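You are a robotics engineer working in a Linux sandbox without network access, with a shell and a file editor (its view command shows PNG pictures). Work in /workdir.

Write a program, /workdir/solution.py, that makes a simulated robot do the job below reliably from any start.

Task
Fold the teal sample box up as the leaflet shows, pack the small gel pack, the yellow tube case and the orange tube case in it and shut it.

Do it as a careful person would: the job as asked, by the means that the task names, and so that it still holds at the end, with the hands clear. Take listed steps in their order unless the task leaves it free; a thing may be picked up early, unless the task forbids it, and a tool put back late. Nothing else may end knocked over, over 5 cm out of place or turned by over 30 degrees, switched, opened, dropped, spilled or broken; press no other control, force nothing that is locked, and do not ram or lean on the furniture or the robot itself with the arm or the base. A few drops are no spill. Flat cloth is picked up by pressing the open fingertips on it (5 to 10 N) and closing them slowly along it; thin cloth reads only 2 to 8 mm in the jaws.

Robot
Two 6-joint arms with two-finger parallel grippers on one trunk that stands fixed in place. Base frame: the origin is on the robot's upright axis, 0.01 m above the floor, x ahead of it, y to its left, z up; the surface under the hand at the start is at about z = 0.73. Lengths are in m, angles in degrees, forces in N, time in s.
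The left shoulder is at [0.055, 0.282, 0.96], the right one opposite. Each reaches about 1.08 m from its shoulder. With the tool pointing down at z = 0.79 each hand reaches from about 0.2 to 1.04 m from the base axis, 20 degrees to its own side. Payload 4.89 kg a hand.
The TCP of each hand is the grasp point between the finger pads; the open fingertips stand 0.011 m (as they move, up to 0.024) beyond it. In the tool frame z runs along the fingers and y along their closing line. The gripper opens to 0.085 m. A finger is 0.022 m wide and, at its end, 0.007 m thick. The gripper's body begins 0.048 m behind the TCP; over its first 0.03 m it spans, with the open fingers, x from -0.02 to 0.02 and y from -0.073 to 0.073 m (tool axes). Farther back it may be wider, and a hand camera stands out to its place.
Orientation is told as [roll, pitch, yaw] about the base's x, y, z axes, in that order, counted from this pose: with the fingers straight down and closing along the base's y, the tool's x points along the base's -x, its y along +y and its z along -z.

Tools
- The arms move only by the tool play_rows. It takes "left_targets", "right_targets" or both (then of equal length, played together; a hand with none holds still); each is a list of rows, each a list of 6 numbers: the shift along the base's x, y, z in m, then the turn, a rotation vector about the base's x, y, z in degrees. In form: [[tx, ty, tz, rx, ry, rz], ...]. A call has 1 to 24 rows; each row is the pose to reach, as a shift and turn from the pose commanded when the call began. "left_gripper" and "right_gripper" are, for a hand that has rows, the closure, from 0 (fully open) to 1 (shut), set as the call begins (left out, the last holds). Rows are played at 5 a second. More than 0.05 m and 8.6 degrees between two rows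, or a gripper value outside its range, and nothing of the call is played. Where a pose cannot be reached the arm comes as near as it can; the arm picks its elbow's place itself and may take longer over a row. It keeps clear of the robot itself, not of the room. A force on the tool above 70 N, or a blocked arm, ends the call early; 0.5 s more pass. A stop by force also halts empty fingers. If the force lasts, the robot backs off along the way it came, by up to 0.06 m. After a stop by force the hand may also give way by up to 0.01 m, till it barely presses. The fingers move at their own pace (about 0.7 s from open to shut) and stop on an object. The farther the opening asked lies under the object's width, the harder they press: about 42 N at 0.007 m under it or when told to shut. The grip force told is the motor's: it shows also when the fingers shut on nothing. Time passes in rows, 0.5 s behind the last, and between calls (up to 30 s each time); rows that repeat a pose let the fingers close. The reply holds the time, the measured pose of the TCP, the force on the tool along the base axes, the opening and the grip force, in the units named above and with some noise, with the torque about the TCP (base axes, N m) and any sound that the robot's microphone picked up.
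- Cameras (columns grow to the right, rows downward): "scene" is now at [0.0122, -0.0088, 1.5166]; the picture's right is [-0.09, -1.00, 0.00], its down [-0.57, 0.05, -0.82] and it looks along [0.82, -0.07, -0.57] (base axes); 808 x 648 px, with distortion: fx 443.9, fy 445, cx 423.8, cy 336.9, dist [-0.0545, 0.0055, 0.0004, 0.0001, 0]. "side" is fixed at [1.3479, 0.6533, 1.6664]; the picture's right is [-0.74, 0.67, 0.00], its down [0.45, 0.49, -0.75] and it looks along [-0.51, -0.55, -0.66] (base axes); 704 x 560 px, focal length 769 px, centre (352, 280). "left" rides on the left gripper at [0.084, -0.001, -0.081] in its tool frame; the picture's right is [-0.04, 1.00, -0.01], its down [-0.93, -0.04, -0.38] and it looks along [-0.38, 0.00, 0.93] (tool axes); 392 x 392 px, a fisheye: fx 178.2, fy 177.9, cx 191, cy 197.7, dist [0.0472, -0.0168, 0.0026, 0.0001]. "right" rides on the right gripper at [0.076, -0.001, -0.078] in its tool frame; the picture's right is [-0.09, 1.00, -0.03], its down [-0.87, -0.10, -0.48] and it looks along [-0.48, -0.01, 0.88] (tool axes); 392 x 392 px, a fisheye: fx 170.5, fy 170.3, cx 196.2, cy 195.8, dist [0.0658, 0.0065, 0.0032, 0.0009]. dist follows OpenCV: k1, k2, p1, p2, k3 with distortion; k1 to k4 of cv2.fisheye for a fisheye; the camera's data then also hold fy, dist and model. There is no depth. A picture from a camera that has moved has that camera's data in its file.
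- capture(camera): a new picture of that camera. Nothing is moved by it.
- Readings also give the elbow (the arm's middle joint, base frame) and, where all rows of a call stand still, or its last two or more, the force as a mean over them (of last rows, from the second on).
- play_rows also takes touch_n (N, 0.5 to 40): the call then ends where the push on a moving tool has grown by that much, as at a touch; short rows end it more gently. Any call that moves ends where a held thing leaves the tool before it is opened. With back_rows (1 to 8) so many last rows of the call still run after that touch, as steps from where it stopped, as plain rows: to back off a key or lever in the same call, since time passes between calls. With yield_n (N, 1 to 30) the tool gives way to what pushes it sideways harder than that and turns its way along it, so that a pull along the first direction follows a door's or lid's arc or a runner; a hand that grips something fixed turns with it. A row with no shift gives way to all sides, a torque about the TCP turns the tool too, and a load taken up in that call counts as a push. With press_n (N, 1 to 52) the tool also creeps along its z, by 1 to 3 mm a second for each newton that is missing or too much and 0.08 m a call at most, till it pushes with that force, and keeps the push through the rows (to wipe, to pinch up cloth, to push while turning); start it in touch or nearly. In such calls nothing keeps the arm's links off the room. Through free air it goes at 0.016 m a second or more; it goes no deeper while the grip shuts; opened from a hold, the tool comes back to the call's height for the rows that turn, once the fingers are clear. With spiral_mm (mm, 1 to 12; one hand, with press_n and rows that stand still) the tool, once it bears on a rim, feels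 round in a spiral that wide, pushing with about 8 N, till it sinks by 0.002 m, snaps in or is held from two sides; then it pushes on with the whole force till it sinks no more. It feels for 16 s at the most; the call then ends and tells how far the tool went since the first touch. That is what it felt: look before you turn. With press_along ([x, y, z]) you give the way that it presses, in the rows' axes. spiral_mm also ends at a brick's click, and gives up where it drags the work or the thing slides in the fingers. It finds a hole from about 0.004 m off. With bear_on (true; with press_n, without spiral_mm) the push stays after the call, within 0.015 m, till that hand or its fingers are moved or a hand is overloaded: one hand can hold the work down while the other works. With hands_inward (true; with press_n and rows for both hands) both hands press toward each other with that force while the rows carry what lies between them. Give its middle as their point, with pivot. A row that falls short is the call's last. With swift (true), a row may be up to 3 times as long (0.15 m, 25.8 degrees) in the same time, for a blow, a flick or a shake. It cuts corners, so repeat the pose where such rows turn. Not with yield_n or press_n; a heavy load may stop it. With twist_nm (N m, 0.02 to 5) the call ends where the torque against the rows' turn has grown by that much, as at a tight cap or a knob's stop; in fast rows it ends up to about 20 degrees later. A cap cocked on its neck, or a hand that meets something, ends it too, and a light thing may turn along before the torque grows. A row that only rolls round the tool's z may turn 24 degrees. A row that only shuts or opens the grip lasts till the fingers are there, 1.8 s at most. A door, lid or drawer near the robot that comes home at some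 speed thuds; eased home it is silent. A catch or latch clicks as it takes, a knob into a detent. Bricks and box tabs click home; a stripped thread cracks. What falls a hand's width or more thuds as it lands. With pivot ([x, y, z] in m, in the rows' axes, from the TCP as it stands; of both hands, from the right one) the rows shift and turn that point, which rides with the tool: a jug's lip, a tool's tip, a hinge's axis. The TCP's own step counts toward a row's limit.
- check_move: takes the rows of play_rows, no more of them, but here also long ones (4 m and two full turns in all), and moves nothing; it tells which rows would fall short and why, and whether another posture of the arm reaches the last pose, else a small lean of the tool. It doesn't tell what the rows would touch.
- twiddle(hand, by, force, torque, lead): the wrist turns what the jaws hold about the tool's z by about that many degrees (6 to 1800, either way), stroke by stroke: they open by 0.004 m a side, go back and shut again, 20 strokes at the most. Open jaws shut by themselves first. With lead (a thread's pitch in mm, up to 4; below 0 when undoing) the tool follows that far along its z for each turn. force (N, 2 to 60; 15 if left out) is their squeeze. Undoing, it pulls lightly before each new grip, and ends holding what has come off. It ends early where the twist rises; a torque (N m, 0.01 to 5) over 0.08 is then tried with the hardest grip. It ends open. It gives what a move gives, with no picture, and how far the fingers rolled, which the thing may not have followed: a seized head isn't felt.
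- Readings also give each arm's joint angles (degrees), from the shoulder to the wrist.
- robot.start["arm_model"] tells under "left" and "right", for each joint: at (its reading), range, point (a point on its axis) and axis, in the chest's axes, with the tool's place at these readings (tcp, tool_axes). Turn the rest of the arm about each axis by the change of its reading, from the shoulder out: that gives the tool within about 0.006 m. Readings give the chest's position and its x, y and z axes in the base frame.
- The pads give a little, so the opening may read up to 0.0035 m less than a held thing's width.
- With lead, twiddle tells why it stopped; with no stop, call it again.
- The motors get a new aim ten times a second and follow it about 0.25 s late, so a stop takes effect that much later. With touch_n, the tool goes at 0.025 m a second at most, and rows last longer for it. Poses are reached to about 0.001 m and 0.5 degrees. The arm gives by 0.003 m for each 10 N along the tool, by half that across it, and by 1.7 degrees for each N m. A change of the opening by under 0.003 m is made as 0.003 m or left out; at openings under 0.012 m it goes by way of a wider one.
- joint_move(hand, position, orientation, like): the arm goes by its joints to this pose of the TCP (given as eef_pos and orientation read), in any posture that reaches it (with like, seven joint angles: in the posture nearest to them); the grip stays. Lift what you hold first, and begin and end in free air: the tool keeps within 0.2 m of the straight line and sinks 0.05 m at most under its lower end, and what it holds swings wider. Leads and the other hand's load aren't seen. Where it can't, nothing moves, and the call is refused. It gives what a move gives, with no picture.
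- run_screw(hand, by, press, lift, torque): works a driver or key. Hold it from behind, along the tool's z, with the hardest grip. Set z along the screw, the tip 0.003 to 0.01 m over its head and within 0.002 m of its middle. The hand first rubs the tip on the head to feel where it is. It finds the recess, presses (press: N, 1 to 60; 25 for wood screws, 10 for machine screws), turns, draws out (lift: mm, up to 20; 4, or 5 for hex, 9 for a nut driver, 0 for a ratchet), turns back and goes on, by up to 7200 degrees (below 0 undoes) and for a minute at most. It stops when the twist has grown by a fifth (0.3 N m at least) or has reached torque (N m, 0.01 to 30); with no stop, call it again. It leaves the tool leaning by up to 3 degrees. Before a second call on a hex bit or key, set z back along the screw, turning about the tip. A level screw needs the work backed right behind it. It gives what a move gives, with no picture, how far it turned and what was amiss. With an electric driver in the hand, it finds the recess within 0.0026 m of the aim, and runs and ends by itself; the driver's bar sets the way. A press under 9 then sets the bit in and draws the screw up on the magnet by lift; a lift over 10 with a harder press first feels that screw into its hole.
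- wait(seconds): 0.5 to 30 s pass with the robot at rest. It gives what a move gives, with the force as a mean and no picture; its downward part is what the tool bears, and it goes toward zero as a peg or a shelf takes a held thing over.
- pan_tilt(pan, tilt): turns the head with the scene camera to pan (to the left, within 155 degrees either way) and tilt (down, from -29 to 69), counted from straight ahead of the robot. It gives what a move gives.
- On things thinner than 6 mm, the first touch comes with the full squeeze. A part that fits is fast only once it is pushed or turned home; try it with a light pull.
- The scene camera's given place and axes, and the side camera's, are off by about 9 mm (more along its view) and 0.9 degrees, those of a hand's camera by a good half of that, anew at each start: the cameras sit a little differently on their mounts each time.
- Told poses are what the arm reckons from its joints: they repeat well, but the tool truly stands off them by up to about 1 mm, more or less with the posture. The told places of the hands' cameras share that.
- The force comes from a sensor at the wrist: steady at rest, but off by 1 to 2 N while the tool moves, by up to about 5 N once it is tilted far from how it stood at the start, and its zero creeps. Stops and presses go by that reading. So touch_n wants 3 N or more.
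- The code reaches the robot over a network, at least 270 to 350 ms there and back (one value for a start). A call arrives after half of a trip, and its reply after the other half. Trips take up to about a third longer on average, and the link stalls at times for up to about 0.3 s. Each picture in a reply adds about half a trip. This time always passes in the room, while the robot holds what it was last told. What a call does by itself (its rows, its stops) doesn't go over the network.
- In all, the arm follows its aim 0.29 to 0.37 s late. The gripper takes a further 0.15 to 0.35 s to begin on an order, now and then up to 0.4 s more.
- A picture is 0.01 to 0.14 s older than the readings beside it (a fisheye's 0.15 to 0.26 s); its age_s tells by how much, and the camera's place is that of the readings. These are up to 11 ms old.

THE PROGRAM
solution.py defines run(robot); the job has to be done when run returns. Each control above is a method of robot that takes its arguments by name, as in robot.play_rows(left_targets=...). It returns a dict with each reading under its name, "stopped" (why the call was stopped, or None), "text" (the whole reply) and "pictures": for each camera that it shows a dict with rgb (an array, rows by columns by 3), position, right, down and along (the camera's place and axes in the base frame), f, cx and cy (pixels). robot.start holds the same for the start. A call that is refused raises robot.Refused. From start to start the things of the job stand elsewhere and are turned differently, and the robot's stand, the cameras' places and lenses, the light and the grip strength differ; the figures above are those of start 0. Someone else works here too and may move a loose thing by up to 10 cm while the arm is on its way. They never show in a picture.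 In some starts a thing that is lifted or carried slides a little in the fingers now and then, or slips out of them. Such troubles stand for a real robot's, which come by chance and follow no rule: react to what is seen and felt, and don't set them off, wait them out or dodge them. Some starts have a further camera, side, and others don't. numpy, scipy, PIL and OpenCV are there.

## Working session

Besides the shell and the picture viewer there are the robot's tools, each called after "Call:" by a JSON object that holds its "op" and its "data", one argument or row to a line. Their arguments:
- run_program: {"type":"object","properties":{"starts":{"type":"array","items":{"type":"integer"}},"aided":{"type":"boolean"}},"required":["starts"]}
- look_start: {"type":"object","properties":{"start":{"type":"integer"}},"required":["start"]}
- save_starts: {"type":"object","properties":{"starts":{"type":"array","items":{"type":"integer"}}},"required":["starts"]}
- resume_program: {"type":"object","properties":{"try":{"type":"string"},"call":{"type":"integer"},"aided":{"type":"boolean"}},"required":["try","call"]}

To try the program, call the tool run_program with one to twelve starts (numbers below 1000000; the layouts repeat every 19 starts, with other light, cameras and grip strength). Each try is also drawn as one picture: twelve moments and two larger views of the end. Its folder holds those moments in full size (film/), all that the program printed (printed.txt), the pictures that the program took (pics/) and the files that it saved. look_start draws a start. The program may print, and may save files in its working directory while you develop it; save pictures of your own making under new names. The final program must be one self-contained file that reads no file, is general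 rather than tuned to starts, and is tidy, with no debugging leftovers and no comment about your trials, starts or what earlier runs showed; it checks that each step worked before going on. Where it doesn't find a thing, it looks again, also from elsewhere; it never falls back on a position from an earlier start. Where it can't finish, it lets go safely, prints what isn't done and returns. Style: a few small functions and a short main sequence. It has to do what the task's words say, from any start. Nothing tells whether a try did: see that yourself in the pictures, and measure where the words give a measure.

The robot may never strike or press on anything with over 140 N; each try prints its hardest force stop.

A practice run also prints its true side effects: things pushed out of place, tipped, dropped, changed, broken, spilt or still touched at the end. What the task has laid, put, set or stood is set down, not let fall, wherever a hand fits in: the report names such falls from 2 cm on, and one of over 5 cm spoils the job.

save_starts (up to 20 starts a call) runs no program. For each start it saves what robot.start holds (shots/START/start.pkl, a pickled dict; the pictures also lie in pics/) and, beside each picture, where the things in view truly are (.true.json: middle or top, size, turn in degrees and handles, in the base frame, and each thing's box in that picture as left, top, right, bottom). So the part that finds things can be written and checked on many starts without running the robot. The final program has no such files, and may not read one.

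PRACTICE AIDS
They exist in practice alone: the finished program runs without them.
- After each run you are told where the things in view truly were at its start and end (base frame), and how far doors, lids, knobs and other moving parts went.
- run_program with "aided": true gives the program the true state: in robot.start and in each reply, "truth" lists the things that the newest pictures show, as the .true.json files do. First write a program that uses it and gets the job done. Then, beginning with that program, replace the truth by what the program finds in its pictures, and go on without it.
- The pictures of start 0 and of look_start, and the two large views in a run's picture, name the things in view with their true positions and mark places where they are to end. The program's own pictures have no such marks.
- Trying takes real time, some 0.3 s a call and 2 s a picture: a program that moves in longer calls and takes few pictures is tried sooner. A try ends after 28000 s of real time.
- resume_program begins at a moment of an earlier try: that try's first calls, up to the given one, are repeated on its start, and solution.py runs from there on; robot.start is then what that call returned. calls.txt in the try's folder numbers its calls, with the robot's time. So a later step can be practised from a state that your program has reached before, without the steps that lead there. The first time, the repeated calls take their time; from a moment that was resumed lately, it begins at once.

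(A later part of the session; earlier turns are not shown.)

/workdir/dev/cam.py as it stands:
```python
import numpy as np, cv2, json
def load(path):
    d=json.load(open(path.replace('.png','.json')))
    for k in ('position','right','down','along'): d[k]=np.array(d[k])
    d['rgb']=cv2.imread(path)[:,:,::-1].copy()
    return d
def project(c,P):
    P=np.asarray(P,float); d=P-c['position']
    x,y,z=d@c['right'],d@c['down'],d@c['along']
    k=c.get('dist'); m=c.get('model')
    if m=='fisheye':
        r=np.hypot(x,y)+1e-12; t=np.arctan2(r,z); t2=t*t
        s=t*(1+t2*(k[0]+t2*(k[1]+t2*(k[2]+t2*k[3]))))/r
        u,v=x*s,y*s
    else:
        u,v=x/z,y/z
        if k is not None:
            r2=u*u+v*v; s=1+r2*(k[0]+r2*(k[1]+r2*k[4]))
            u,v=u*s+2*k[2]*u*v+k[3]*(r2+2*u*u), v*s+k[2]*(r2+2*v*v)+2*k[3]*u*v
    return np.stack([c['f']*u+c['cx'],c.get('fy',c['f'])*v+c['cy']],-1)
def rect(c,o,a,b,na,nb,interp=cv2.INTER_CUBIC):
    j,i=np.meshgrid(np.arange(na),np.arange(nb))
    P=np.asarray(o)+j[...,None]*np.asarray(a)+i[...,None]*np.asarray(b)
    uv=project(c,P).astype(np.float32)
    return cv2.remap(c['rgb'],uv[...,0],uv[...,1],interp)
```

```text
truly, at the end (base frame, m): teal sample box middle [0.619, 0.055, 0.736], turned -112.0 degrees; small gel pack middle [0.616, 0.276, 0.744]; teal sample box inside top [0.62, 0.054, 0.737], turned -112.0 degrees; yellow tube case middle [0.667, -0.175, 0.744], turned -117.0 degrees; orange tube case middle [0.824, -0.179, 0.744], turned -91.0 degrees; teal sample box left front ear middle [0.588, 0.135, 0.758], turned to 89.6 degrees (shut 90.0, open 0.0); teal sample box left side middle [0.653, 0.139, 0.758], turned to 90.5 degrees (shut 90.0, open 0.0); teal sample box wall top middle [0.564, 0.076, 0.781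], turned to 85.2 degrees (shut 90.0, open 0.0); teal sample box front wall middle [0.561, 0.078, 0.758], turned to 89.4 degrees (shut 90.0, open 0.0); teal sample box inner wall middle [0.568, 0.075, 0.759], turned to 93.9 degrees (shut 90.0, open 0.0); teal lab t-shirt middle [0.814, 0.514, 0.78], its own corners (two of the hem, then the upper outer ends) [[0.844, 0.615, 0.736], [0.83, 0.583, 0.736], [0.763, 0.605, 0.765], [0.777, 0.606, 0.738]], the middle of its top edge [0.799, 0.453, 0.813], 12% lying open; teal sample box right lid wing middle [0.726, -0.101, 0.777], turned to 0.1 degrees (shut 90.0, open 0.0); teal sample box left back ear middle [0.698, 0.094, 0.758], turned to 88.7 degrees (shut 90.0, open 0.0); teal sample box right side middle [0.584, -0.03, 0.758], turned to 90.0 degrees (shut 90.0, open 0.0); teal sample box right front ear middle [0.541, 0.018, 0.758], turned to 89.6 degrees (shut 90.0, open 0.0)
truly, parts that move: teal sample box left front ear turns from 90 (shut) to 0 (open) degrees: -0 at the start, -27.9 to 128 on the way, 89.6 at the end; teal sample box left side turns from 90 (shut) to 0 (open) degrees: 0 at the start, 0 to 146.6 on the way, 90.5 at the end; teal sample box left back ear turns from 90 (shut) to 0 (open) degrees: 0 at the start, -27.9 to 168.4 on the way, 88.7 at the end; teal sample box front wall turns from 90 (shut) to 0 (open) degrees: -0 at the start, -0 to 90.6 on the way, 89.4 at the end; teal sample box wall top turns from 90 (shut) to 0 (open) degrees: -0 at the start, -0 to 98.5 on the way, 85.2 at the end; teal sample box inner wall turns from 90 (shut) to 0 (open) degrees: 0 at the start, -1.3 to 109.7 on the way, 93.9 at the end; teal sample box right back ear turns from 90 (shut) to 0 (open) degrees: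 0 at the start, -41.2 to 165.9 on the way, 87.4 at the end; teal sample box right side turns from 90 (shut) to 0 (open) degrees: 0 at the start, 0 to 149.7 on the way, 90 at the end
Stopped because a place is out of reach. Not done: folding the box, packing it, shutting it.

start 12: the program ran to its end; ended at 647 s after 326 calls; force stops 0; side effects: none; picture: runs/048_start12/film.png
truly, at the start (base frame, m): teal sample box middle [0.749, 0.023, 0.744], turned -99.0 degrees; small gel pack middle [0.726, 0.217, 0.752]; teal sample box inside top [0.751, 0.022, 0.745], turned -99.0 degrees; yellow tube case middle [0.674, -0.226, 0.752], turned -22.0 degrees; orange tube case middle [0.757, -0.266, 0.752], turned -101.0 degrees; teal sample box left front ear middle [0.68, 0.148, 0.744], turned to -0.0 degrees (shut 90.0, open 0.0); teal sample box right front ear middle [0.647, -0.077, 0.744], turned to -0.0 degrees (shut 90.0, open 0.0); teal sample box right side middle [0.732, -0.09, 0.744], turned to 0.0 degrees (shut 90.0, open 0.0); teal sample box inner wall middle [0.615, 0.043, 0.744], turned to 0.0 degrees (shut 90.0, open 0.0); teal sample box left side middle [0.766, 0.136, 0.744], turned to 0.0 degrees (shut 90.0, open 0.0); teal sample box wall top middle [0.64, 0.039, 0.744], turned to -0.0 degrees (shut 90.0, open 0.0); teal sample box front wall middle [0.666, 0.035, 0.744], turned to -0.0 degrees (shut 90.0, open 0.0); teal sample box right back ear middle [0.815, -0.102, 0.744], turned to 0.0 degrees (shut 90.0, open 0.0)
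truly, at the end (base frame, m): teal sample box middle [0.684, 0.031, 0.744], turned -99.0 degrees; small gel pack middle [0.698, 0.084, 0.755]; teal sample box inside top [0.686, 0.031, 0.745], turned -99.0 degrees; yellow tube case middle [0.683, -0.026, 0.755], turned -100.0 degrees; orange tube case middle [0.689, 0.027, 0.755], turned -100.0 degrees; teal sample box left front ear middle [0.637, 0.103, 0.766], turned to 89.6 degrees (shut 90.0, open 0.0); teal sample box left side middle [0.699, 0.122, 0.767], turned to 90.2 degrees (shut 90.0, open 0.0); teal sample box left lid wing middle [0.702, 0.115, 0.774], turned to 97.2 degrees (shut 90.0, open 0.0); teal sample box wall top middle [0.627, 0.041, 0.789], turned to 84.9 degrees (shut 90.0, open 0.0); teal sample box front wall middle [0.623, 0.041, 0.767], turned to 89.4 degrees (shut 90.0, open 0.0); teal sample box lid flap middle [0.635, 0.04, 0.773], turned to 87.7 degrees (shut 90.0, open 0.0); teal sample box inner wall middle [0.63, 0.04, 0.767], turned to 94.1 degrees (shut 90.0, open 0.0); teal sample box right side middle [0.67, -0.059, 0.767], turned to 90.0 degrees (shut 90.0, open 0.0); teal sample box right lid wing middle [0.675, -0.053, 0.774], turned to 97.0 degrees (shut 90.0, open 0.0)
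truly, parts that move: teal sample box left front ear turns from 90 (shut) to 0 (open) degrees: -0 at the start, -32.3 to 125.7 on the way, 89.6 at the end; teal sample box right front ear turns from 90 (shut) to 0 (open) degrees: -0 at the start, -38.2 to 127.3 on the way, 89.6 at the end; teal sample box right side turns from 90 (shut) to 0 (open) degrees: 0 at the start, 0 to 149 on the way, 90 at the end; teal sample box inner wall turns from 90 (shut) to 0 (open) degrees: 0 at the start, -1.5 to 110 on the way, 94.1 at the end; teal sample box left side turns from 90 (shut) to 0 (open) degrees: 0 at the start, 0 to 147.6 on the way, 90.2 at the end; teal sample box wall top turns from 90 (shut) to 0 (open) degrees: -0 at the start, -0 to 98.5 on the way, 84.9 at the end; teal sample box front wall turns from 90 (shut) to 0 (open) degrees: -0 at the start, -0 to 90.6 on the way, 89.4 at the end; teal sample box right back ear turns from 90 (shut) to 0 (open) degrees: 0 at the start, -38.1 to 165.7 on the way, 89.4 at the end

start 15: the program ran to its end; ended at 543 s after 283 calls; force stops 0; side effects: none; picture: runs/048_start15/film.png
truly, at the start (base frame, m): teal sample box middle [0.592, 0.093, 0.747], turned -78.0 degrees; small gel pack middle [0.558, 0.314, 0.755]; teal sample box inside top [0.594, 0.094, 0.749], turned -78.0 degrees; yellow tube case middle [0.74, -0.157, 0.756], turned -3.0 degrees; orange tube case middle [0.627, -0.159, 0.756], turned -73.0 degrees; teal sample box left back ear middle [0.65, 0.222, 0.747], turned to 0.0 degrees (shut 90.0, open 0.0); teal sample box left lid wing middle [0.733, 0.229, 0.747], turned to 0.0 degrees (shut 90.0, open 0.0); teal sample box left side middle [0.568, 0.205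, 0.747], turned to 0.0 degrees (shut 90.0, open 0.0); teal sample box right back ear middle [0.697, -0.001, 0.747], turned to 0.0 degrees (shut 90.0, open 0.0); teal sample box right side middle [0.616, -0.018, 0.747], turned to 0.0 degrees (shut 90.0, open 0.0); teal sample box back wall middle [0.674, 0.111, 0.747], turned to -0.0 degrees (shut 90.0, open 0.0); teal sample box lid middle [0.752, 0.127, 0.747], turned to -0.0 degrees (shut 90.0, open 0.0); teal lab t-shirt middle [0.778, 0.548, 0.792], its own corners (two of the hem, then the upper outer ends) [[0.811, 0.648, 0.747], [0.796, 0.616, 0.747], [0.73, 0.641, 0.776], [0.744, 0.641, 0.75]], the middle of its top edge [0.761, 0.488, 0.824], 12% lying open; teal sample box left front ear middle [0.484, 0.187, 0.747], turned to -0.0 degrees (shut 90.0, open 0.0); teal sample box lid flap middle [0.825, 0.143, 0.747], turned to 0.0 degrees (shut 90.0, open 0.0); teal sample box right lid wing middle [0.776, 0.026, 0.747], turned to 0.0 degrees (shut 90.0, open 0.0)
truly, at the end (base frame, m): teal sample box middle [0.527, 0.08, 0.747], turned -78.0 degrees; small gel pack middle [0.523, 0.134, 0.758]; teal sample box inside top [0.529, 0.081, 0.749], turned -78.0 degrees; yellow tube case middle [0.541, 0.026, 0.759], turned -79.0 degrees; orange tube case middle [0.627, -0.159, 0.756], turned -73.0 degrees; teal sample box left lid wing middle [0.646, 0.192, 0.82], turned to 96.9 degrees (shut 90.0, open 0.0); teal sample box left side middle [0.509, 0.17, 0.77], turned to 89.8 degrees (shut 90.0, open 0.0); teal sample box left back ear middle [0.572, 0.157, 0.77], turned to 88.2 degrees (shut 90.0, open 0.0); teal sample box left front ear middle [0.457, 0.13, 0.77], turned to 89.6 degrees (shut 90.0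, open 0.0); teal sample box wall top middle [0.47, 0.068, 0.793], turned to 86.1 degrees (shut 90.0, open 0.0); teal lab t-shirt middle [0.778, 0.548, 0.792], its own corners (two of the hem, then the upper outer ends) [[0.811, 0.648, 0.747], [0.796, 0.616, 0.747], [0.73, 0.641, 0.776], [0.744, 0.641, 0.75]], the middle of its top edge [0.761, 0.488, 0.824], 12% lying open; teal sample box lid flap middle [0.716, 0.12, 0.854], turned to 54.3 degrees (shut 90.0, open 0.0); teal sample box lid middle [0.67, 0.11, 0.805], turned to -0.4 degrees (shut 90.0, open 0.0); teal sample box inner wall middle [0.474, 0.069, 0.771], turned to 92.9 degrees (shut 90.0, open 0.0); teal sample box front wall middle [0.467, 0.068, 0.77], turned to 89.4 degrees (shut 90.0, open 0.0); teal sample box back wall middle [0.606, 0.097, 0.76], turned to 34.4 degrees (shut 90.0, open 0.0)
truly, parts that move: teal sample box left back ear turns from 90 (shut) to 0 (open) degrees: 0 at the start, -46.1 to 168.7 on the way, 88.2 at the end; teal sample box left lid wing turns from 90 (shut) to 0 (open) degrees: 0 at the start, 0 to 172 on the way, 96.9 at the end; teal sample box left side turns from 90 (shut) to 0 (open) degrees: 0 at the start, 0 to 151 on the way, 89.8 at the end; teal sample box right back ear turns from 90 (shut) to 0 (open) degrees: 0 at the start, -44.8 to 165.7 on the way, 87.4 at the end; teal sample box right side turns from 90 (shut) to 0 (open) degrees: 0 at the start, 0 to 150.6 on the way, 90.3 at the end; teal sample box back wall turns from 90 (shut) to 0 (open) degrees: -0 at the start, -0.2 to 85.6 on the way, 34.4 at the end; teal sample box lid turns from 90 (shut) to 0 (open) degrees: -0 at the start, -0.4 to 0.1 on the way, -0.4 at the end; teal sample box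 left front ear turns from 90 (shut) to 0 (open) degrees: -0 at the start, -46.1 to 127.3 on the way, 89.6 at the end
Stopped because the yellow tube case is not found. Not done: packing it, shutting it.

start 16: the program ran to its end; ended at 311 s after 153 calls; force stops 1, the hardest at 70 N; side effects: none; picture: runs/048_start16/film.png
truly, at the start (base frame, m): teal sample box middle [0.651, 0.208, 0.747], turned -64.0 degrees; small gel pack middle [0.617, 0.404, 0.756]; teal sample box inside top [0.652, 0.208, 0.749], turned -64.0 degrees; yellow tube case middle [0.751, -0.049, 0.757], turned -169.0 degrees; orange tube case middle [0.577, -0.072, 0.757], turned 55.0 degrees; teal sample box left front ear middle [0.523, 0.272, 0.747], turned to -0.0 degrees (shut 90.0, open 0.0); teal sample box left side middle [0.601, 0.31, 0.747], turned to 0.0 degrees (shut 90.0, open 0.0); teal sample box right front ear middle [0.623, 0.067, 0.747], turned to -0.0 degrees (shut 90.0, open 0.0); teal sample box left back ear middle [0.676, 0.347, 0.747], turned to 0.0 degrees (shut 90.0, open 0.0); teal sample box right side middle [0.701, 0.105, 0.747], turned to 0.0 degrees (shut 90.0, open 0.0); teal sample box front wall middle [0.575, 0.171, 0.747], turned to -0.0 degrees (shut 90.0, open 0.0); teal sample box wall top middle [0.552, 0.159, 0.747], turned to -0.0 degrees (shut 90.0, open 0.0); teal sample box inner wall middle [0.529, 0.148, 0.747], turned to 0.0 degrees (shut 90.0, open 0.0); teal sample box left lid wing middle [0.754, 0.374, 0.747], turned to 0.0 degrees (shut 90.0, open 0.0); teal sample box back wall middle [0.726, 0.245, 0.747], turned to -0.0 degrees (shut 90.0, open 0.0); teal sample box right back ear middle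 [0.776, 0.142, 0.747], turned to 0.0 degrees (shut 90.0, open 0.0)
truly, at the end (base frame, m): teal sample box middle [0.646, 0.207, 0.747], turned -64.0 degrees; small gel pack middle [0.61, 0.419, 0.756]; teal sample box inside top [0.648, 0.208, 0.749], turned -64.0 degrees; yellow tube case middle [0.751, -0.049, 0.757], turned -169.0 degrees; orange tube case middle [0.577, -0.072, 0.757], turned 55.0 degrees; teal sample box left side middle [0.606, 0.289, 0.77], turned to 90.0 degrees (shut 90.0, open 0.0); teal sample box left front ear middle [0.566, 0.238, 0.77], turned to 89.6 degrees (shut 90.0, open 0.0); teal sample box left back ear middle [0.67, 0.292, 0.77], turned to 89.1 degrees (shut 90.0, open 0.0); teal sample box wall top middle [0.593, 0.181, 0.794], turned to 70.3 degrees (shut 90.0, open 0.0); teal sample box inner wall middle [0.597, 0.183, 0.773], turned to 106.4 degrees (shut 90.0, open 0.0); teal sample box front wall middle [0.59, 0.18, 0.77], turned to 89.6 degrees (shut 90.0, open 0.0); teal sample box left lid wing middle [0.75, 0.373, 0.747], turned to 0.1 degrees (shut 90.0, open 0.0); teal sample box back wall middle [0.722, 0.244, 0.747], turned to 0.0 degrees (shut 90.0, open 0.0); teal sample box right front ear middle [0.621, 0.125, 0.77], turned to 89.6 degrees (shut 90.0, open 0.0); teal sample box right back ear middle [0.728, 0.173, 0.77], turned to 88.6 degrees (shut 90.0, open 0.0); teal sample box right side middle [0.686, 0.125, 0.77], turned to 90.5 degrees (shut 90.0, open 0.0)
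truly, parts that move: teal sample box left front ear turns from 90 (shut) to 0 (open) degrees: -0 at the start, -43.1 to 127.8 on the way, 89.6 at the end; teal sample box left side turns from 90 (shut) to 0 (open) degrees: 0 at the start, 0 to 150.2 on the way, 90 at the end; teal sample box right front ear turns from 90 (shut) to 0 (open) degrees: -0 at the start, -32.4 to 124.2 on the way, 89.6 at the end; teal sample box left back ear turns from 90 (shut) to 0 (open) degrees: 0 at the start, -43 to 167.8 on the way, 89.1 at the end; teal sample box right side turns from 90 (shut) to 0 (open) degrees: 0 at the start, 0 to 147.6 on the way, 90.5 at the end; teal sample box front wall turns from 90 (shut) to 0 (open) degrees: -0 at the start, -0 to 90.6 on the way, 89.6 at the end; teal sample box wall top turns from 90 (shut) to 0 (open) degrees: -0 at the start, -0 to 98.6 on the way, 70.3 at the end; teal sample box inner wall turns from 90 (shut) to 0 (open) degrees: 0 at the start, -0.9 to 106.6 on the way, 106.4 at the end
Stopped because a hand has run into something. Not done: folding the box, packing it, shutting it.
```

```bash
cd /workdir; grep -c OVERRIDE runs/048_start*/log.txt | tr '\n' ' '; echo; grep -H -B1 "fit False\|OVERRIDE" runs/048_start*/log.txt | cut -c10-190 | head -40; echo; tail -32 runs/048_start1/log.txt | cut -c1-190
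```

```text
runs/048_start1/log.txt:2 runs/048_start10/log.txt:2 runs/048_start11/log.txt:0 runs/048_start12/log.txt:2 runs/048_start15/log.txt:4 runs/048_start16/log.txt:0 runs/048_start2/log.txt:0 runs/048_start3/log.txt:3 runs/048_start4/log.txt:9 runs/048_start7/log.txt:1 runs/048_start8/log.txt:0 runs/048_start9/log.txt:1 
start1/log.txt-269.4 look_from_aside L(1 160 100) F(0.7 0.3 -0.5)  
start1/log.txt:      fit False 0+18/20 1+6/13 0+16/16 moved (-0.3 0.5 3.7) ERR (7.3 0.8 -1.2 0.8)
start1/log.txt:      OVERRIDE

start1/log.txt-296.6 look_from_aside L(1 160 99) F(0.1 -0.0 -0.3)  
start1/log.txt:      fit False 0+16/19 1+5/15 0+16/16 moved (-4.0 0.3 0.7) ERR (-5.4 0.8 -1.2 0.7)
start1/log.txt:      OVERRIDE

start10/log.txt-314.2 look_from_aside R(-0 -160 100) F(-0.8 0.7 0.4) box(-9 2 2) y-2 t0 
start10/log.txt:      fit False 26+14/52 0+16/16 4+0/15 moved (-9.5 0.0 -2.4) ERR (-0.4 -1.5 -0.4 -0.0)
start10/log.txt:      OVERRIDE

start10/log.txt-326.0 fold_box L(-40 160 100) F(0.4 -0.5 0.2) R(-40 -159 100) F(-1.0 0.3 0.1)  
start10/log.txt:      fit False 26+18/58 0+0/12 0+13/15 moved (1.1 2.4 0.4) ERR (-0.1 1.5 -0.4 0.1)
start10/log.txt:      OVERRIDE

start12/log.txt-314.2 look_from_aside L(-0 160 100) F(0.1 -0.6 -0.2) box(-7 0 2) y3 t0 
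start12/log.txt:      fit False 26+20/52 0+10/11 0+1/16 moved (-6.2 -2.4 2.7) ERR (1.0 -2.1 -0.6 -0.2)
start12/log.txt:      OVERRIDE

start12/log.txt-      fit True 26+15/50 0+12/13 0+0/11 moved (2.0 -3.6 -0.3) ERR (1.1 -2.9 -0.6 -0.2)
start12/log.txt:      OVERRIDE

start15/log.txt-262.5 look_from_aside R(-0 -159 100) F(-0.6 0.6 -0.5) box(-6 0 2) y-1 t0 
start15/log.txt:      fit False 26+14/55 0+0/12 8+11/19 moved (-6.2 3.0 -1.9) ERR (-0.4 2.5 0.0 -0.0)
start15/log.txt:      OVERRIDE

start15/log.txt-273.8 fold_box L(-39 160 100) F(0.7 0.1 0.3) R(-40 -159 100) F(0.4 0.6 -0.1)  
start15/log.txt:      fit False 26+13/55 2+0/13 0+12/12 moved (1.0 3.3 0.3) ERR (-0.4 2.1 0.0 0.2)
start15/log.txt:      OVERRIDE

start15/log.txt-      fit True 21+16/44 26+11/45 0+0/0 moved (-0.2 3.4 0.5) ERR (-1.4 2.9 0.0 -0.1)
start15/log.txt:      OVERRIDE

start15/log.txt-      fit True 25+17/55 26+16/54 0+0/1 moved (-1.2 3.4 1.1) ERR (-1.5 2.6 0.0 0.8)
start15/log.txt:      OVERRIDE

start3/log.txt-312.5 fold_box L(-40 161 99) F(0.3 0.1 0.3) R(-39 -159 99) F(-0.5 0.0 0.1)  
start3/log.txt:      fit False 26+17/58 4+0/15 0+12/12 moved (0.4 0.8 0.4) ERR (-0.6 1.4 0.1 0.3)
start3/log.txt:      OVERRIDE

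259.9 push_foot_home L(-36 -1 10) F(25.6 -0.7 3.4) box(-2 -1 3) y0 t0 FW88 WT85 IW79
261.1 push_foot_home L(-41 -1 11) F(31.1 -2.0 1.6) box(-4 -1 3) y1 t0 WT78 IW89
262.2 push_foot_home L(-46 -1 11) F(35.0 -2.9 -2.1) box(-6 -1 3) y2 t0 WT71 IW103
263.4 push_foot_home L(-51 -1 12) F(41.3 -4.4 -0.7) box(-9 0 3) y3 t0 FW90 IW107
265.0 push_foot_home L(-32 -0 8) F(2.2 2.1 0.3)  FW87 WT73 IW77
266.3 lock_front L(-27 -0 78) F(2.3 1.1 -0.9) box(-8 -1 3) y3 t0 LS87 LFE85 RFE86 FW52 WT57 IW57
269.4 look_from_aside L(1 160 100) F(0.7 0.3 -0.5)  
      fit False 0+18/20 1+6/13 0+16/16 moved (-0.3 0.5 3.7) ERR (7.3 0.8 -1.2 0.8)
      OVERRIDE
274.2 lock_front/bear L(-56 -1 52) F(6.0 -3.6 20.9) box(0 0 3) y0 t0 LS90 LFE87 WT59 IW63
275.7 lock_front/rise L(-56 -1 76) F(1.8 0.8 -1.2) box(1 0 3) y0 t0 LS87 LFE85 IW57
277.7 lock_front L(-15 1 14) F(2.8 5.5 7.0)  
279.5 lock_front L(-25 1 7) F(10.0 2.6 14.6)  RS88 LFE83 FW41 IW60
280.7 push_foot_home L(-31 1 7) F(8.4 1.3 10.4)  LFE81 RFE83 FW36
281.8 push_foot_home L(-37 0 7) F(7.1 1.4 7.2)  LFE79 FW29
283.0 push_foot_home L(-44 -0 7) F(6.3 1.5 6.3)  LFE75 RFE79 FW22 WT56
284.1 push_foot_home L(-50 -0 8) F(4.8 0.2 4.2)  LFE71 RFE76 FW18
285.3 push_foot_home L(-57 -0 8) F(4.0 0.4 2.4)  RFE72 FW13 WT53 IW57
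286.5 push_foot_home L(-63 -1 7) F(5.4 0.9 2.9)  FW10 WT51 IW55
287.6 push_foot_home L(-68 -1 8) F(5.5 0.0 3.3)  FW7 IW52
288.7 push_foot_home L(-74 -1 8) F(4.7 0.9 2.5)  FW4 WT49 IW49
289.9 push_foot_home L(-81 -1 8) F(3.9 1.0 2.5)  FW0 WT47
291.1 push_foot_home L(-87 -1 8) F(4.6 0.1 2.9)  WT43 IW46
293.1 push_foot_home L(-32 -0 7) F(-1.0 2.2 4.3)  FW15 WT46
294.4 lock_front L(-26 -0 77) F(2.1 0.5 -1.0)  
296.6 look_from_aside L(1 160 99) F(0.1 -0.0 -0.3)  
      fit False 0+16/19 1+5/15 0+16/16 moved (-4.0 0.3 0.7) ERR (-5.4 0.8 -1.2 0.7)
      OVERRIDE
301.4 lock_front/bear L(-59 -1 42) F(1.8 0.7 -0.3) box(0 0 3) y0 t0 
303.5 withdraw/rise L(-59 -2 181) F(2.0 1.1 -1.7)  
306.3 withdraw/rise R(26 -5 182) F(0.4 -0.1 -0.5) box(0 -1 3) y0 t0 
310.9 park L(-336 179 229) F(0.7 0.1 -0.5) R(30 -532 229) F(-0.9 0.4 -0.1)  
```

```bash
cd /workdir && tail -28 runs/048_start2/log.txt | cut -c1-200; echo; tail -30 runs/048_start16/log.txt | cut -c1-200; echo; tail -12 runs/048_start11/log.txt | cut -c1-300
```

```text
222.7 fold_ear R(25 -62 74) F(0.8 0.5 -0.3)  RS79 RBE89
224.7 look_from_aside R(0 -160 99) F(0.3 0.7 0.5)  
      fit True 18+22/42 0+0/0 24+17/41 moved (0.3 0.1 0.0) ERR (-0.1 0.2 0.6 -0.2)
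230.8 lift_edge R(-175 -0 -1) F(0.6 -0.2 1.8)  
232.5 lift_edge R(-167 0 -1) F(-19.5 -0.1 7.4)  
235.1 lift_edge R(-119 0 75) F(-3.4 -0.8 1.5) box(1 0 1) y0 t0 FW37 WT29 IW14
238.9 lift_edge/felt R(-171 0 49) F(0.4 0.6 0.5)  FW14 WT11 IW1
      felt (3.57 1.56 -0.80)
245.8 roll_front R(-67 0 77) F(-1.5 -1.1 1.3)  LS76 RS75 LFE87 RFE86 FW80 WT22 IW8
248.9 roll_front/felt R(-134 0 51) F(1.2 0.2 0.4)  LFE72 RFE70 FW41 WT13 IW2
      felt (2.36 0.97 -0.70)
253.6 pinch_side/rise L(41 6 77) F(-0.8 -0.9 0.3)  
257.8 pinch_side L(15 98 8) F(0.1 -0.6 0.9) w39.9 g0  
259.9 pinch_side L(15 91 7) F(-1.8 0.9 3.8) w2.7 g26  LS90 LFE87
261.5 roll_front R(-66 0 76) F(-1.0 -0.1 -0.5) box(1 0 1) y1 t0 LFE89 RFE88 FW84 WT17 IW4
264.9 roll_front R(-36 0 55) F(1.6 0.8 7.1) box(2 0 1) y1 t0 RS84 RFE100 FW90 WT66 IW12
268.9 roll_front R(-24 -0 28) F(1.7 -2.4 7.1)  RS90 RFE92 WT99 IW28
272.5 lock_front R(-26 1 6) F(1.0 0.6 11.5) box(0 0 1) y0 t0 RFE90 IW56
274.6 lock_front/grip L(15 92 5) F(-1.0 -0.4 0.2) w20.1 g0  
276.0 lock_front L(15 92 58) F(-1.4 -0.6 0.1) w20.1 g0  
279.4 lock_front L(20 30 66) F(-1.3 -0.9 0.4)  
282.4 hold/bear L(25 4 7) F(-4.7 -6.2 44.8)  
283.5 push_foot_home R(-30 0 7) F(9.9 -0.6 5.7)  WT97 IW61
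284.6 push_foot_home R(-30 1 7) F(25.9 -0.4 1.6) box(-1 1 1) y0 t0 
285.9 push_foot_home R(-32 1 9) F(2.5 -1.2 1.0) box(-4 1 1) y-1 t0 FW88 WT95 IW59 stopped in row 1 (left hand): the force on the tool passed its limit at 70 N (the readings are from after the stop); t
288.7 withdraw/rise L(22 2 206) F(-1.2 -1.2 0.1) box(-22 1 1) y-2 t0 RS88 RFE87 FW68 WT72 IW40
292.0 withdraw/rise R(-34 1 181) F(1.1 -1.3 -0.7)  RS86 LFE86 RFE85 FW52 WT58 IW34
295.6 park L(32 420 245) F(-0.8 -0.4 0.3) R(-454 -214 221) F(0.4 0.2 0.5)  

236.2 lift_edge R(-119 0 76) F(-0.9 0.0 0.4) box(1 0 2) y0 t0 WT6
239.2 lift_edge/felt R(-173 -0 49) F(0.3 0.2 1.1)  
      felt (1.30 0.34 -0.10)
243.2 lift_edge R(-176 0 1) F(1.0 -0.1 4.4)  
245.0 lift_edge R(-166 0 1) F(-19.0 -2.2 10.0) box(2 0 2) y0 t0 
247.6 lift_edge R(-119 0 76) F(-3.2 0.1 0.5)  LS78 RS76 LFE74 RFE73 FW43 WT22 IW11
250.7 lift_edge/felt R(-172 -0 49) F(-0.3 0.1 1.0)  LFE71 RFE70 FW18 WT8 IW1
      felt (2.33 0.15 0.10)
257.5 roll_front R(-68 -0 76) F(-2.3 1.0 0.2)  LS76 RS74 LFE87 RFE87 FW83 WT16 IW7
260.7 roll_front/felt R(-136 -0 50) F(-0.1 0.5 0.3)  LFE72 RFE71 FW42 WT9 IW2
      felt (2.46 0.42 0.10)
264.6 pinch_side/rise L(41 5 77) F(-1.8 -0.7 -0.7)  
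269.5 pinch_side L(15 97 8) F(0.1 -0.4 -0.5) w40.0 g0  
271.7 pinch_side L(15 91 6) F(-0.7 -0.4 0.0) w2.9 g31  LS90 LFE86
274.2 roll_front R(-67 -1 77) F(-1.3 0.8 -0.4) box(2 0 3) y1 t0 LFE89 RFE88 FW85 WT13 IW4
277.6 roll_front R(-37 0 57) F(-0.1 1.6 7.8) box(2 0 2) y1 t0 RS84 RFE100 FW90 WT64 IW12
281.6 roll_front R(-26 0 30) F(0.5 1.0 7.8)  RS90 RFE92 WT99 IW29
285.2 lock_front R(-27 1 7) F(0.5 2.1 12.2) box(0 0 2) y0 t0 RFE90 IW57
287.5 lock_front/grip L(15 92 5) F(-0.4 -1.0 0.5) w19.9 g0  
288.9 lock_front L(15 92 58) F(-1.2 -1.2 -1.4) w19.9 g0  
292.2 lock_front L(20 31 66) F(-1.0 -0.8 -0.3)  
295.3 hold/bear L(25 4 7) F(-2.7 -10.1 52.4)  
296.5 push_foot_home R(-30 1 8) F(13.2 3.4 4.8)  WT97 IW62
297.7 push_foot_home R(-33 1 8) F(22.4 4.6 1.2) box(-1 0 2) y0 t0 FW88 WT88 IW75
298.9 push_foot_home R(-37 1 10) F(31.1 6.9 0.0) box(-2 0 2) y0 t0 WT82 IW83
300.1 push_foot_home R(-42 1 11) F(35.0 7.5 -1.6) box(-3 0 2) y-1 t0 WT72 IW100
301.4 push_foot_home R(-45 1 11) F(-0.4 2.0 0.1) box(-6 1 2) y-1 t0 FW90 WT70 IW107 stopped in row 1 (left hand): the force on the tool passed its limit at 70 N (the readings are from after the stop);
304.2 withdraw/rise L(20 3 206) F(-0.8 -0.6 -0.2)  
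306.8 withdraw/rise R(-43 0 182) F(-0.3 1.4 -0.1)  
311.0 park L(-67 245 238) F(-0.9 -0.3 -0.6) R(-430 -463 215) F(-0.4 0.0 1.1)  

293.6 take_tray/grip R(-58 -0 20) F(-1.7 0.7 2.4) w9.5 g10 box(1 0 2) y0 t0 
295.8 put_tray R(-58 -1 21) F(-1.0 0.8 0.5) w9.5 g10 box(0 0 2) y0 t0 
298.2 put_tray/grip R(-58 -0 21) F(-1.2 0.4 1.7) w30.0 g0 box(1 1 1) y0 t0 
299.8 put_tray/rise R(-58 -0 77) F(-1.2 0.6 1.4) w30.0 g0  
302.1 put_tray/grip R(-58 -0 77) F(-1.5 0.7 1.2)  
305.9 hold/bear L(165 -2 7) F(0.6 -5.3 41.8)  
310.8 fold_back_wall R(-91 0 77) F(-0.3 0.5 0.2)  
      fit True 23+16/39 0+0/0 26+19/47 moved (0.4 0.7 0.1) ERR (-0.5 -0.3 0.0 -0.1)
318.7 fold_back_wall/felt R(19 -0 127) F(-4.8 -2.4 11.7) box(31 0 54) y-1 t60 LBE89 BW60 right hand out of reach, approached as far as the arm can: row 17 (row 17: the arm would meet the other arm; short by 0.003 m and 
321.5 withdraw/rise L(164 -2 182) F(0.5 -1.4 -0.1) box(41 3 2) y-2 t0 RBE87
323.1 withdraw/rise R(21 1 174) F(-0.2 0.6 0.7)  BW23
328.2 park L(-210 277 225) F(0.7 -1.3 -0.1) R(71 -471 220) F(0.0 0.9 0.4)  
```

```bash
cd /workdir && for k in 1 3 4 7 8 9 10 11 12 15; do echo "== $k"; awk '/lock_front L|lock_front R/ && !s {s=1} s&&/hold\/bear|push_foot|click|lock_front.bear/ {print} /fold_box|withdraw/ {exit}' runs/048_start$k/log.txt | head -10 | sed 's/push_foot_home/pf/; s/ t0//; s/lock_front/lf/' | cut -c1-120; done; grep -i "reach" runs/048_start11/calls.txt | head -3
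```

```text
== 1
256.4 hold/bear R(25 -4 8) F(0.1 4.0 44.1)  
257.5 pf L(-29 0 8) F(14.8 1.8 5.2)  IW61
258.7 pf L(-31 -1 8) F(26.7 -0.1 -0.3) box(0 0 3) y0 WT95 IW64
259.9 pf L(-36 -1 10) F(25.6 -0.7 3.4) box(-2 -1 3) y0 FW88 WT85 IW79
261.1 pf L(-41 -1 11) F(31.1 -2.0 1.6) box(-4 -1 3) y1 WT78 IW89
262.2 pf L(-46 -1 11) F(35.0 -2.9 -2.1) box(-6 -1 3) y2 WT71 IW103
263.4 pf L(-51 -1 12) F(41.3 -4.4 -0.7) box(-9 0 3) y3 FW90 IW107
265.0 pf L(-32 -0 8) F(2.2 2.1 0.3)  FW87 WT73 IW77
274.2 lf/bear L(-56 -1 52) F(6.0 -3.6 20.9) box(0 0 3) y0 LS90 LFE87 WT59 IW63
280.7 pf L(-31 1 7) F(8.4 1.3 10.4)  LFE81 RFE83 FW36
== 3
287.6 hold/bear L(24 4 7) F(-0.9 -6.5 55.6)  
288.7 pf R(-29 -0 8) F(8.9 0.4 7.0)  IW61
289.8 pf R(-30 -0 8) F(24.8 1.9 1.8)  WT95 IW65
290.9 pf R(-35 -0 9) F(28.7 4.4 1.5) box(0 1 1) y0 FW88 WT84 IW81
292.0 pf R(-41 -0 10) F(31.0 5.0 1.0) box(-2 1 1) y-1 WT72 IW100
293.1 pf R(-45 0 12) F(36.0 5.6 -0.1) box(-4 1 1) y-1 WT70 IW105
294.2 pf R(-49 -0 13) F(38.8 4.4 3.2) box(-6 0 1) y-2 FW90 IW110
295.3 pf R(-52 -0 14) F(51.3 7.2 0.4) box(-9 1 1) y-2 
297.9 pf R(-32 0 7) F(-1.5 -0.5 3.5) box(-8 1 1) y-2 WT83 IW96 heard: click, click
306.0 lf/bear R(-57 0 52) F(-0.6 1.7 22.0) box(1 -1 1) y1 WT85 IW94
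== 4
290.6 hold/bear L(24 5 7) F(-2.7 -6.1 45.0)  
291.8 pf R(-29 0 7) F(12.3 2.1 5.1)  WT97 IW61
293.0 pf R(-31 0 8) F(25.0 4.3 -0.2) box(0 1 2) y0 WT92 IW68
294.2 pf R(-37 0 10) F(24.1 2.1 0.0) box(-1 1 2) y0 FW88 WT80 IW86
295.3 pf R(-42 0 11) F(27.7 2.8 1.3) box(-4 2 2) y-1 WT74 IW98
296.5 pf R(-47 0 12) F(34.5 4.0 -1.7) box(-6 2 2) y-2 FW90 WT70 IW106
297.7 pf R(-50 1 13) F(41.9 4.8 -1.7) box(-8 1 2) y-2 IW109
300.2 pf R(-32 1 7) F(-0.0 -0.2 1.2) box(-7 1 2) y-2 WT82 IW97 heard: click, click
308.4 lf/bear R(-57 1 52) F(1.1 2.0 20.1) box(2 1 2) y1 WT84 IW95
== 7
253.9 hold/bear R(25 -4 6) F(2.1 7.0 43.2)  
255.0 pf L(-31 1 8) F(8.2 0.8 5.7)  FW89 WT97 IW61
256.1 pf L(-33 1 9) F(21.1 -2.6 2.6) box(-3 -1 2) y1 
257.2 pf L(-37 1 11) F(27.6 -2.6 3.7) box(-5 -1 2) y1 WT95 IW64
258.3 pf L(-41 1 12) F(34.8 -4.0 2.3) box(-8 -2 2) y2 WT93 IW67
259.4 pf L(-48 1 13) F(33.6 -5.8 1.8) box(-9 -1 2) y2 WT73 IW100
260.5 pf L(-52 1 14) F(38.0 -5.4 1.2)  WT70 IW110
261.6 pf L(-55 2 14) F(47.1 -6.1 -0.8) box(-12 -1 2) y2 WT72 IW108
264.1 pf L(-33 -0 8) F(-0.8 0.8 1.9) box(-10 -1 2) y2 WT82 IW97 heard: click, click
272.1 lf/bear L(-58 0 52) F(1.0 -1.1 18.1) box(1 0 2) y0 
== 8
255.5 hold/bear L(25 4 7) F(-2.2 -6.7 47.9)  
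256.7 pf R(-29 0 8) F(9.9 1.1 7.4)  FW89 IW61
257.9 pf R(-30 1 8) F(23.7 0.9 1.3)  WT94 IW66
259.1 pf R(-36 1 9) F(26.9 1.4 0.2) box(-2 0 1) y-1 WT84 IW80
260.2 pf R(-40 1 10) F(31.6 2.7 -1.3) box(-4 1 1) y-1 WT78 IW90
261.4 pf R(-45 1 12) F(36.7 5.3 -1.1) box(-6 0 1) y-2 WT71 IW102
262.6 pf R(-49 1 13) F(40.7 4.9 -0.3) box(-8 0 1) y-2 IW107
263.8 pf R(-53 1 14) F(48.8 6.4 0.9) box(-11 -1 1) y-3 IW110
265.6 pf R(-33 0 8) F(-1.4 -0.8 1.9) box(-8 1 1) y-3 WT83 IW96 heard: click, click
274.8 lf/bear R(-57 1 52) F(-0.3 1.3 21.7) box(1 -1 1) y0 WT86 IW93
== 9
278.3 hold/bear R(25 -4 6) F(-0.8 4.7 42.4)  
279.5 pf L(-30 0 8) F(10.7 -0.7 5.0)  WT97 IW61
280.7 pf L(-32 0 9) F(21.3 -1.9 1.9) box(-1 0 1) y0 IW63
281.9 pf L(-35 0 11) F(29.9 -2.3 0.8) box(-3 -1 1) y1 WT94 IW66
283.1 pf L(-41 -0 11) F(28.9 -4.0 -0.5) box(-4 -1 1) y1 WT78 IW91
284.2 pf L(-47 -0 12) F(32.7 -4.0 -1.1) box(-6 0 1) y1 WT70 IW107
285.4 pf L(-51 -0 13) F(41.5 -6.2 -2.7) box(-8 0 1) y2 IW109
287.9 pf L(-32 0 7) F(-0.8 -0.8 -0.1) box(-8 -1 1) y2 WT81 IW98 heard: click, click
296.3 lf/bear L(-58 -0 52) F(0.9 -1.6 18.1) box(1 0 1) y0 WT83 IW96
== 10
299.5 hold/bear L(25 4 7) F(0.8 -7.0 48.1)  
300.7 pf R(-30 0 8) F(8.8 -0.4 5.9)  WT97 IW61
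301.8 pf R(-32 0 8) F(23.2 1.9 1.7) box(-2 1 2) y0 WT95 IW64
303.0 pf R(-37 0 9) F(26.6 3.4 0.5) box(-3 1 2) y0 FW88 WT84 IW80
304.2 pf R(-42 -0 11) F(29.1 4.2 0.4) box(-5 1 2) y-1 WT76 IW94
305.4 pf R(-46 0 12) F(34.3 3.9 -1.4) box(-6 1 2) y-1 WT70 IW104
306.6 pf R(-51 -1 14) F(36.8 2.9 2.1) box(-8 1 2) y-2 FW90 IW110
307.8 pf R(-54 -1 14) F(45.0 3.0 0.7) box(-11 1 2) y-2 WT72 IW108
310.5 pf R(-32 1 8) F(-2.3 -1.2 2.4)  WT82 IW97 heard: click, click
319.1 lf/bear R(-58 1 53) F(-1.1 0.9 20.3) box(1 0 2) y0 
== 11
260.4 hold/bear R(25 -4 8) F(-3.4 5.9 47.9)  
261.6 pf L(-30 0 8) F(8.9 -1.1 6.3)  IW60
262.8 pf L(-31 0 8) F(23.3 -3.4 1.5) box(-2 -1 2) y0 WT96 IW62
264.0 pf L(-38 -0 9) F(23.0 -3.8 2.1) box(-4 -1 2) y1 FW88 WT86 IW77
265.3 pf L(-42 -0 10) F(29.2 -4.8 -1.9) box(-5 -1 2) y1 WT77 IW92
266.5 pf L(-47 -0 11) F(33.0 -4.7 -1.0) box(-7 -2 2) y2 WT70 IW104
267.7 pf L(-51 -1 12) F(39.4 -6.0 0.0) box(-9 -1 2) y2 FW90 IW107
268.9 pf L(-55 -0 13) F(47.6 -7.1 0.2) box(-11 -1 2) y3 IW110
270.7 pf L(-33 -0 8) F(0.2 -1.3 0.0) box(-10 -2 2) y3 WT83 IW96 heard: click, click
280.1 lf/bear L(-58 0 52) F(0.6 -4.3 23.3) box(-1 0 1) y0 WT85 IW94
== 12
299.3 hold/bear R(25 -4 7) F(0.1 5.6 43.5)  
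300.5 pf L(-30 0 8) F(11.5 -1.5 4.0)  IW61
301.8 pf L(-32 0 9) F(24.1 -2.3 1.9) box(-1 0 2) y1 WT96 IW63
303.0 pf L(-37 0 10) F(25.6 -4.2 2.4) box(-3 0 2) y1 FW88 WT85 IW79
304.2 pf L(-42 0 10) F(31.2 -5.3 -1.4) box(-4 0 2) y1 WT73 IW98
305.4 pf L(-47 -0 11) F(36.5 -6.0 -3.5) box(-6 0 2) y2 WT70 IW104
306.6 pf L(-52 0 13) F(39.8 -5.5 -0.8) box(-8 1 2) y3 FW90 IW110
307.9 pf L(-54 0 13) F(50.1 -6.2 -2.2) box(-11 1 2) y3 
310.6 pf L(-32 -0 7) F(0.4 -0.8 0.2) box(-8 0 2) y3 WT82 IW97 heard: click, click
319.1 lf/bear L(-57 -0 52) F(2.0 -2.7 19.3) box(0 0 2) y0 WT85 IW94
== 15
249.8 hold/bear L(25 4 7) F(-3.2 -5.7 53.7) box(1 0 2) y0 
250.9 pf R(-29 1 8) F(12.8 2.3 5.7)  WT97 IW61
252.1 pf R(-32 1 8) F(23.2 3.6 3.0)  FW88 WT87 IW76
253.2 pf R(-36 1 10) F(27.0 5.4 2.3) box(-1 0 2) y0 WT82 IW85
254.3 pf R(-40 1 11) F(35.1 6.2 0.9) box(-2 0 2) y0 WT75 IW95
255.4 pf R(-45 1 12) F(39.3 6.8 -1.4) box(-4 1 2) y-1 WT70 IW104
256.6 pf R(-49 1 13) F(45.3 7.4 -0.2) box(-6 0 2) y-2 FW90 IW109
258.1 pf R(-33 1 8) F(-0.8 -0.3 2.7)  WT84 IW95 heard: click, click
267.1 lf/bear R(-58 1 52) F(1.1 3.0 21.6) box(1 1 1) y0 WT86 IW93
```

```bash
cd /workdir && ls runs/048_start2 runs/048_start2/film; tail -12 runs/048_start2/calls.txt | cut -c1-300; grep -n "reach" runs/048_start11/*.txt | cut -c1-500
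```

```text
runs/048_start2:
aims.txt
calls.txt
film
film.png
log.txt
pics
printed.txt
solution.py

runs/048_start2/film:
00_0s.png
01_20s.png
02_38s.png
03_58s.png
04_74s.png
05_91s.png
06_109s.png
07_141s.png
08_170s.png
09_202s.png
10_239s.png
11_296s.png
134 268.9 s play_rows
135 272.5 s play_rows
136 274.6 s play_rows
137 276.0 s play_rows
138 279.4 s play_rows
139 282.4 s play_rows
140 283.5 s play_rows
141 284.6 s play_rows
142 285.9 s play_rows
143 288.7 s play_rows
144 292.0 s play_rows
145 295.6 s play_rows
runs/048_start11/log.txt:120:318.7 fold_back_wall/felt R(19 -0 127) F(-4.8 -2.4 11.7) box(31 0 54) y-1 t60 LBE89 BW60 right hand out of reach, approached as far as the arm can: row 17 (row 17: the arm would meet the other arm; short by 0.003 m and 
runs/048_start11/printed.txt:1:Stopped because a place is out of reach. Not done: folding the box, packing it, shutting it.
```

```bash
cd /workdir && for d in runs/02[2-9]_start0; do echo "== $d"; f=$d/log.txt; [ -f $f ] || f=$d/printed.txt; grep -E " g[1-9][0-9]" $f | grep -E "IW" | tail -4 | cut -c1-220; done
```

```text
== runs/022_start0
126.7 up        L(15.4 91.2 6.6) F(-0.1 0.1 1.0) w2.9 g36 R(-62.2 -0.1 76.9) F(-0.2 0.6 0.1) box(-1 -1 1) y0 t0 LS90 RS74 WT5 IW-1
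== runs/023_start0
129.1 up        L(15.9 91.7 6.4) F(0.7 -0.4 2.6) w2.9 g37 R(-66.7 0.6 76.2) F(-3.4 1.3 0.1) box(3 -0 1) y0 t0 LFE90 RFE89 FW89 WT6 IW3
== runs/024_start0
== runs/025_start0
== runs/026_start0
150.5 w44       L(-38.6 45.8 16.0) F(0.3 0.3 5.0) w55.9 g17 box(7 -8 1) y-12 t1 WT96 IW60 BW1
153.1 w30       L(-45.9 45.4 15.1) F(0.6 0.3 4.4) w49.9 g15 box(-2 -9 1) y-13 t0 FW90 WT91 IW67 BW0
158.8 w22       L(-51.1 44.9 12.6) F(0.1 0.7 4.0) w35.2 g16 box(-26 -4 1) y-10 t0 FW89 WT90 IW61
160.6 w15       L(-54.0 45.1 12.8) F(2.9 -0.2 4.8) w35.2 g15 box(-28 -4 1) y-10 t0 FW88 IW62
== runs/027_start0
== runs/028_start0
== runs/029_start0
```

```bash
cd /workdir && cat dev/offline.py dev/view.py; for k in 10 15 4; do echo == $k; grep -E "spot.*yel|pack_one|grasp" runs/048_start$k/log.txt | awk '/yel/{s=1} s' | head -16 | cut -c1-170; done; ls runs/048_start10/pics | tail -30 | grep png | tr '\n' ' '
```

```text
import pickle, json, glob, sys
sys.path.insert(0,'/workdir/dev')
import cam
exec(''.join(open(f).read() for f in sorted(glob.glob('/workdir/src/[a-z]_*.py'))))
tb=json.load(open('/workdir/dev/truebox.json'))
class Fake:
    start=pickle.load(open('/workdir/shots/0/start.pkl','rb'))
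    def capture(s,camera): return {'pictures':{camera:cam.load(s.file)}}
def view(A,f):
    A.robot.file=f
    return View(A,f.split('_')[-1][:-4])
def state_at(run,t):
    rows=[json.loads(l) for l in open(run+'/aims.txt')]
    st=[r for r in rows if r[0]<=t+.05][-1][1]
    A=Arms(Fake()); A.box=Frame(*st['box']); A.mounts={k:np.array(x) for k,x in st['mounts'].items()}
    return A
import sys, glob
sys.path.insert(0,'/workdir/dev')
import cam, numpy as np
from PIL import Image
# usage: view.py run cam[:index] ... ; crops scene/side pictures round a point
run=sorted(glob.glob('/workdir/runs/%s*'%sys.argv[1]))[-1]
P=np.array([[0.70,0.015,0.76]])
tiles=[]
for spec in sys.argv[2:]:
    if spec.startswith('@'):
        P=np.array([[float(x) for x in spec[1:].split(',')]]); continue
    name,_,i=spec.partition(':')
    f=sorted(glob.glob(run+'/pics/*_%s.png'%name))[int(i or -1)]
    a=Image.open(f).convert('RGB')
    if name in('scene','side'):
        x,y=cam.project(cam.load(f),P)[0].astype(int); r=130 if name=='side' else 95
        a=a.crop((x-r,y-r,x+r,y+r))
    tiles.append(a.resize((620,620),Image.LANCZOS))
n=min(len(tiles),2 if len(tiles)<=4 else 3); sz=620 if len(tiles)<=2 else 500
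M=Image.new('RGB',(sz*n,sz*((len(tiles)+n-1)//n)))
for k,t in enumerate(tiles): M.paste(t.resize((sz,sz),Image.LANCZOS),(sz*(k%n),sz*(k//n)))
M.save('/workdir/tmp/a.png')
== 10
      spot scene yel (-183 -214) y62 85x42.2 ERR (-0.7 1.5 10.9) y0.4 (38 81 21)
484.9 grasp L(42 210 54) F(-0.1 -0.4 0.8) w54.0 g0  
487.9 grasp L(42 210 5) F(0.1 -0.2 1.0) w54.0 g0  
490.3 grasp/grip L(42 210 5) F(-0.2 -0.4 1.4) w38.7 g0  
492.1 grasp/grip L(42 210 5) F(0.0 -0.7 1.5) w35.2 g0  
494.3 grasp/grip L(42 210 5) F(-0.3 -0.5 2.0) w29.6 g2  
496.6 grasp/grip L(42 210 5) F(-0.0 -0.5 3.4) w27.6 g3  
498.7 grasp/grip L(42 210 6) F(-0.1 -0.4 3.2) w24.4 g5  
502.5 pack_one L(5 54 66) F(0.1 0.8 0.2) w23.7 g4  
505.5 pack_one L(5 55 66) F(0.2 0.5 -0.3) w23.7 g3 box(0 -2 2) y0 t0 
517.4 pack_one L(7 56 95) F(0.2 0.1 0.1) w85.2 g0  
      spot scene yel (-115 -219) y62 85x42.3 ERR (-0.8 1.5 10.9) y0.2 (38 81 21)
      spot right yel (-117 -218) y62 83x40.4 ERR (-0.9 0.2 10.9) y0.2 (38 81 21)
529.3 grasp R(-117 -217 55) F(-0.2 0.3 1.9) w50.4 g0  
532.3 grasp R(-117 -217 5) F(-0.3 -0.1 1.5) w50.4 g0  
534.9 grasp/grip R(-117 -217 5) F(-0.3 0.0 1.5) w37.6 g19  
== 15
      spot scene yel (95 -277) y76 80x43.0 ERR (0.2 1.5 10.5) y-1.3 (35 75 20)
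415.7 grasp L(77 223 55) F(0.4 0.1 0.9) w55.3 g0  
418.6 grasp L(78 223 5) F(0.1 0.5 1.3) w55.3 g0  
425.2 grasp/grip L(78 223 5) F(0.1 -0.2 1.0) w40.3 g1  
427.3 grasp/grip L(78 223 5) F(0.0 0.2 1.5) w36.4 g1  
429.4 grasp/grip L(78 223 5) F(0.3 0.8 1.6) w32.8 g1  
431.6 grasp/grip L(78 223 5) F(0.2 0.2 1.9) w29.5 g3  
433.7 grasp/grip L(78 223 6) F(0.2 0.3 1.9) w26.5 g4  
435.9 grasp/grip L(78 223 5) F(0.0 0.2 3.4) w23.9 g6  
439.6 pack_one L(5 54 67) F(0.1 0.3 0.2) w23.6 g3  
442.2 pack_one L(5 54 67) F(0.3 0.4 0.0) w23.6 g3 box(0 0 2) y0 t0 
453.5 pack_one L(6 54 95) F(0.3 0.3 0.1) w85.1 g0  
      spot scene yel (160 -284) y76 80x43.0 ERR (-0.6 2.2 10.5) y-1.4 (35 75 20)
      spot right yel (158 -282) y75 78x37.9 (73 -119) y-69 102x34.6 ERR (-1.9 -0.3 10.5) y-0.5 (35 75 20)
465.3 grasp R(158 -281 54) F(-0.5 0.5 0.1) w48.1 g0  
468.2 grasp R(158 -281 4) F(-0.4 0.3 0.4) w48.1 g0  
== 4
      spot scene yel 
459.5 grasp L(21 209 55) F(0.1 0.1 0.3) w56.6 g0  
462.5 grasp L(21 209 5) F(0.3 0.3 0.0) w56.6 g0  
464.7 grasp/grip L(21 209 5) F(0.5 -0.1 -0.1) w40.6 g0  
466.4 grasp/grip L(21 209 5) F(0.6 0.3 0.0) w37.1 g1  
468.6 grasp/grip L(21 209 5) F(0.4 0.1 0.3) w33.5 g1  
470.6 grasp/grip L(21 209 5) F(0.6 0.3 0.7) w30.4 g3  
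472.6 grasp/grip L(21 209 5) F(0.6 0.4 1.8) w27.3 g4  
476.0 pack_one L(5 53 66) F(-0.1 0.1 -0.5) w26.9 g3  
478.5 pack_one L(5 53 67) F(0.0 0.0 -0.9) w26.9 g3 box(0 -2 2) y0 t0 
490.0 pack_one L(5 54 95) F(0.4 0.5 -0.3) w85.0 g0  
      spot scene yel 
      spot left yel 
      spot right yel (33 -235) y20 73x35.6 (-511 -324) y81 101x16.8 ERR (0.3 -1.0 9.2) y-0.6 (32 69 19)
      spot right yel (33 -237) y19 72x35.7 ERR (0.5 1.2 9.2) y0.5 (32 69 19)
502.3 grasp R(34 -237 54) F(-0.1 0.6 0.5) w46.4 g0  
320_left.png 322_right.png 324_right.png 326_left.png 329_scene.png 331_right.png 333_left.png 334_right.png 336_left.png 339_scene.png 341_right.png 343_left.png 345_right.png 347_right.png 349_right.png 
```

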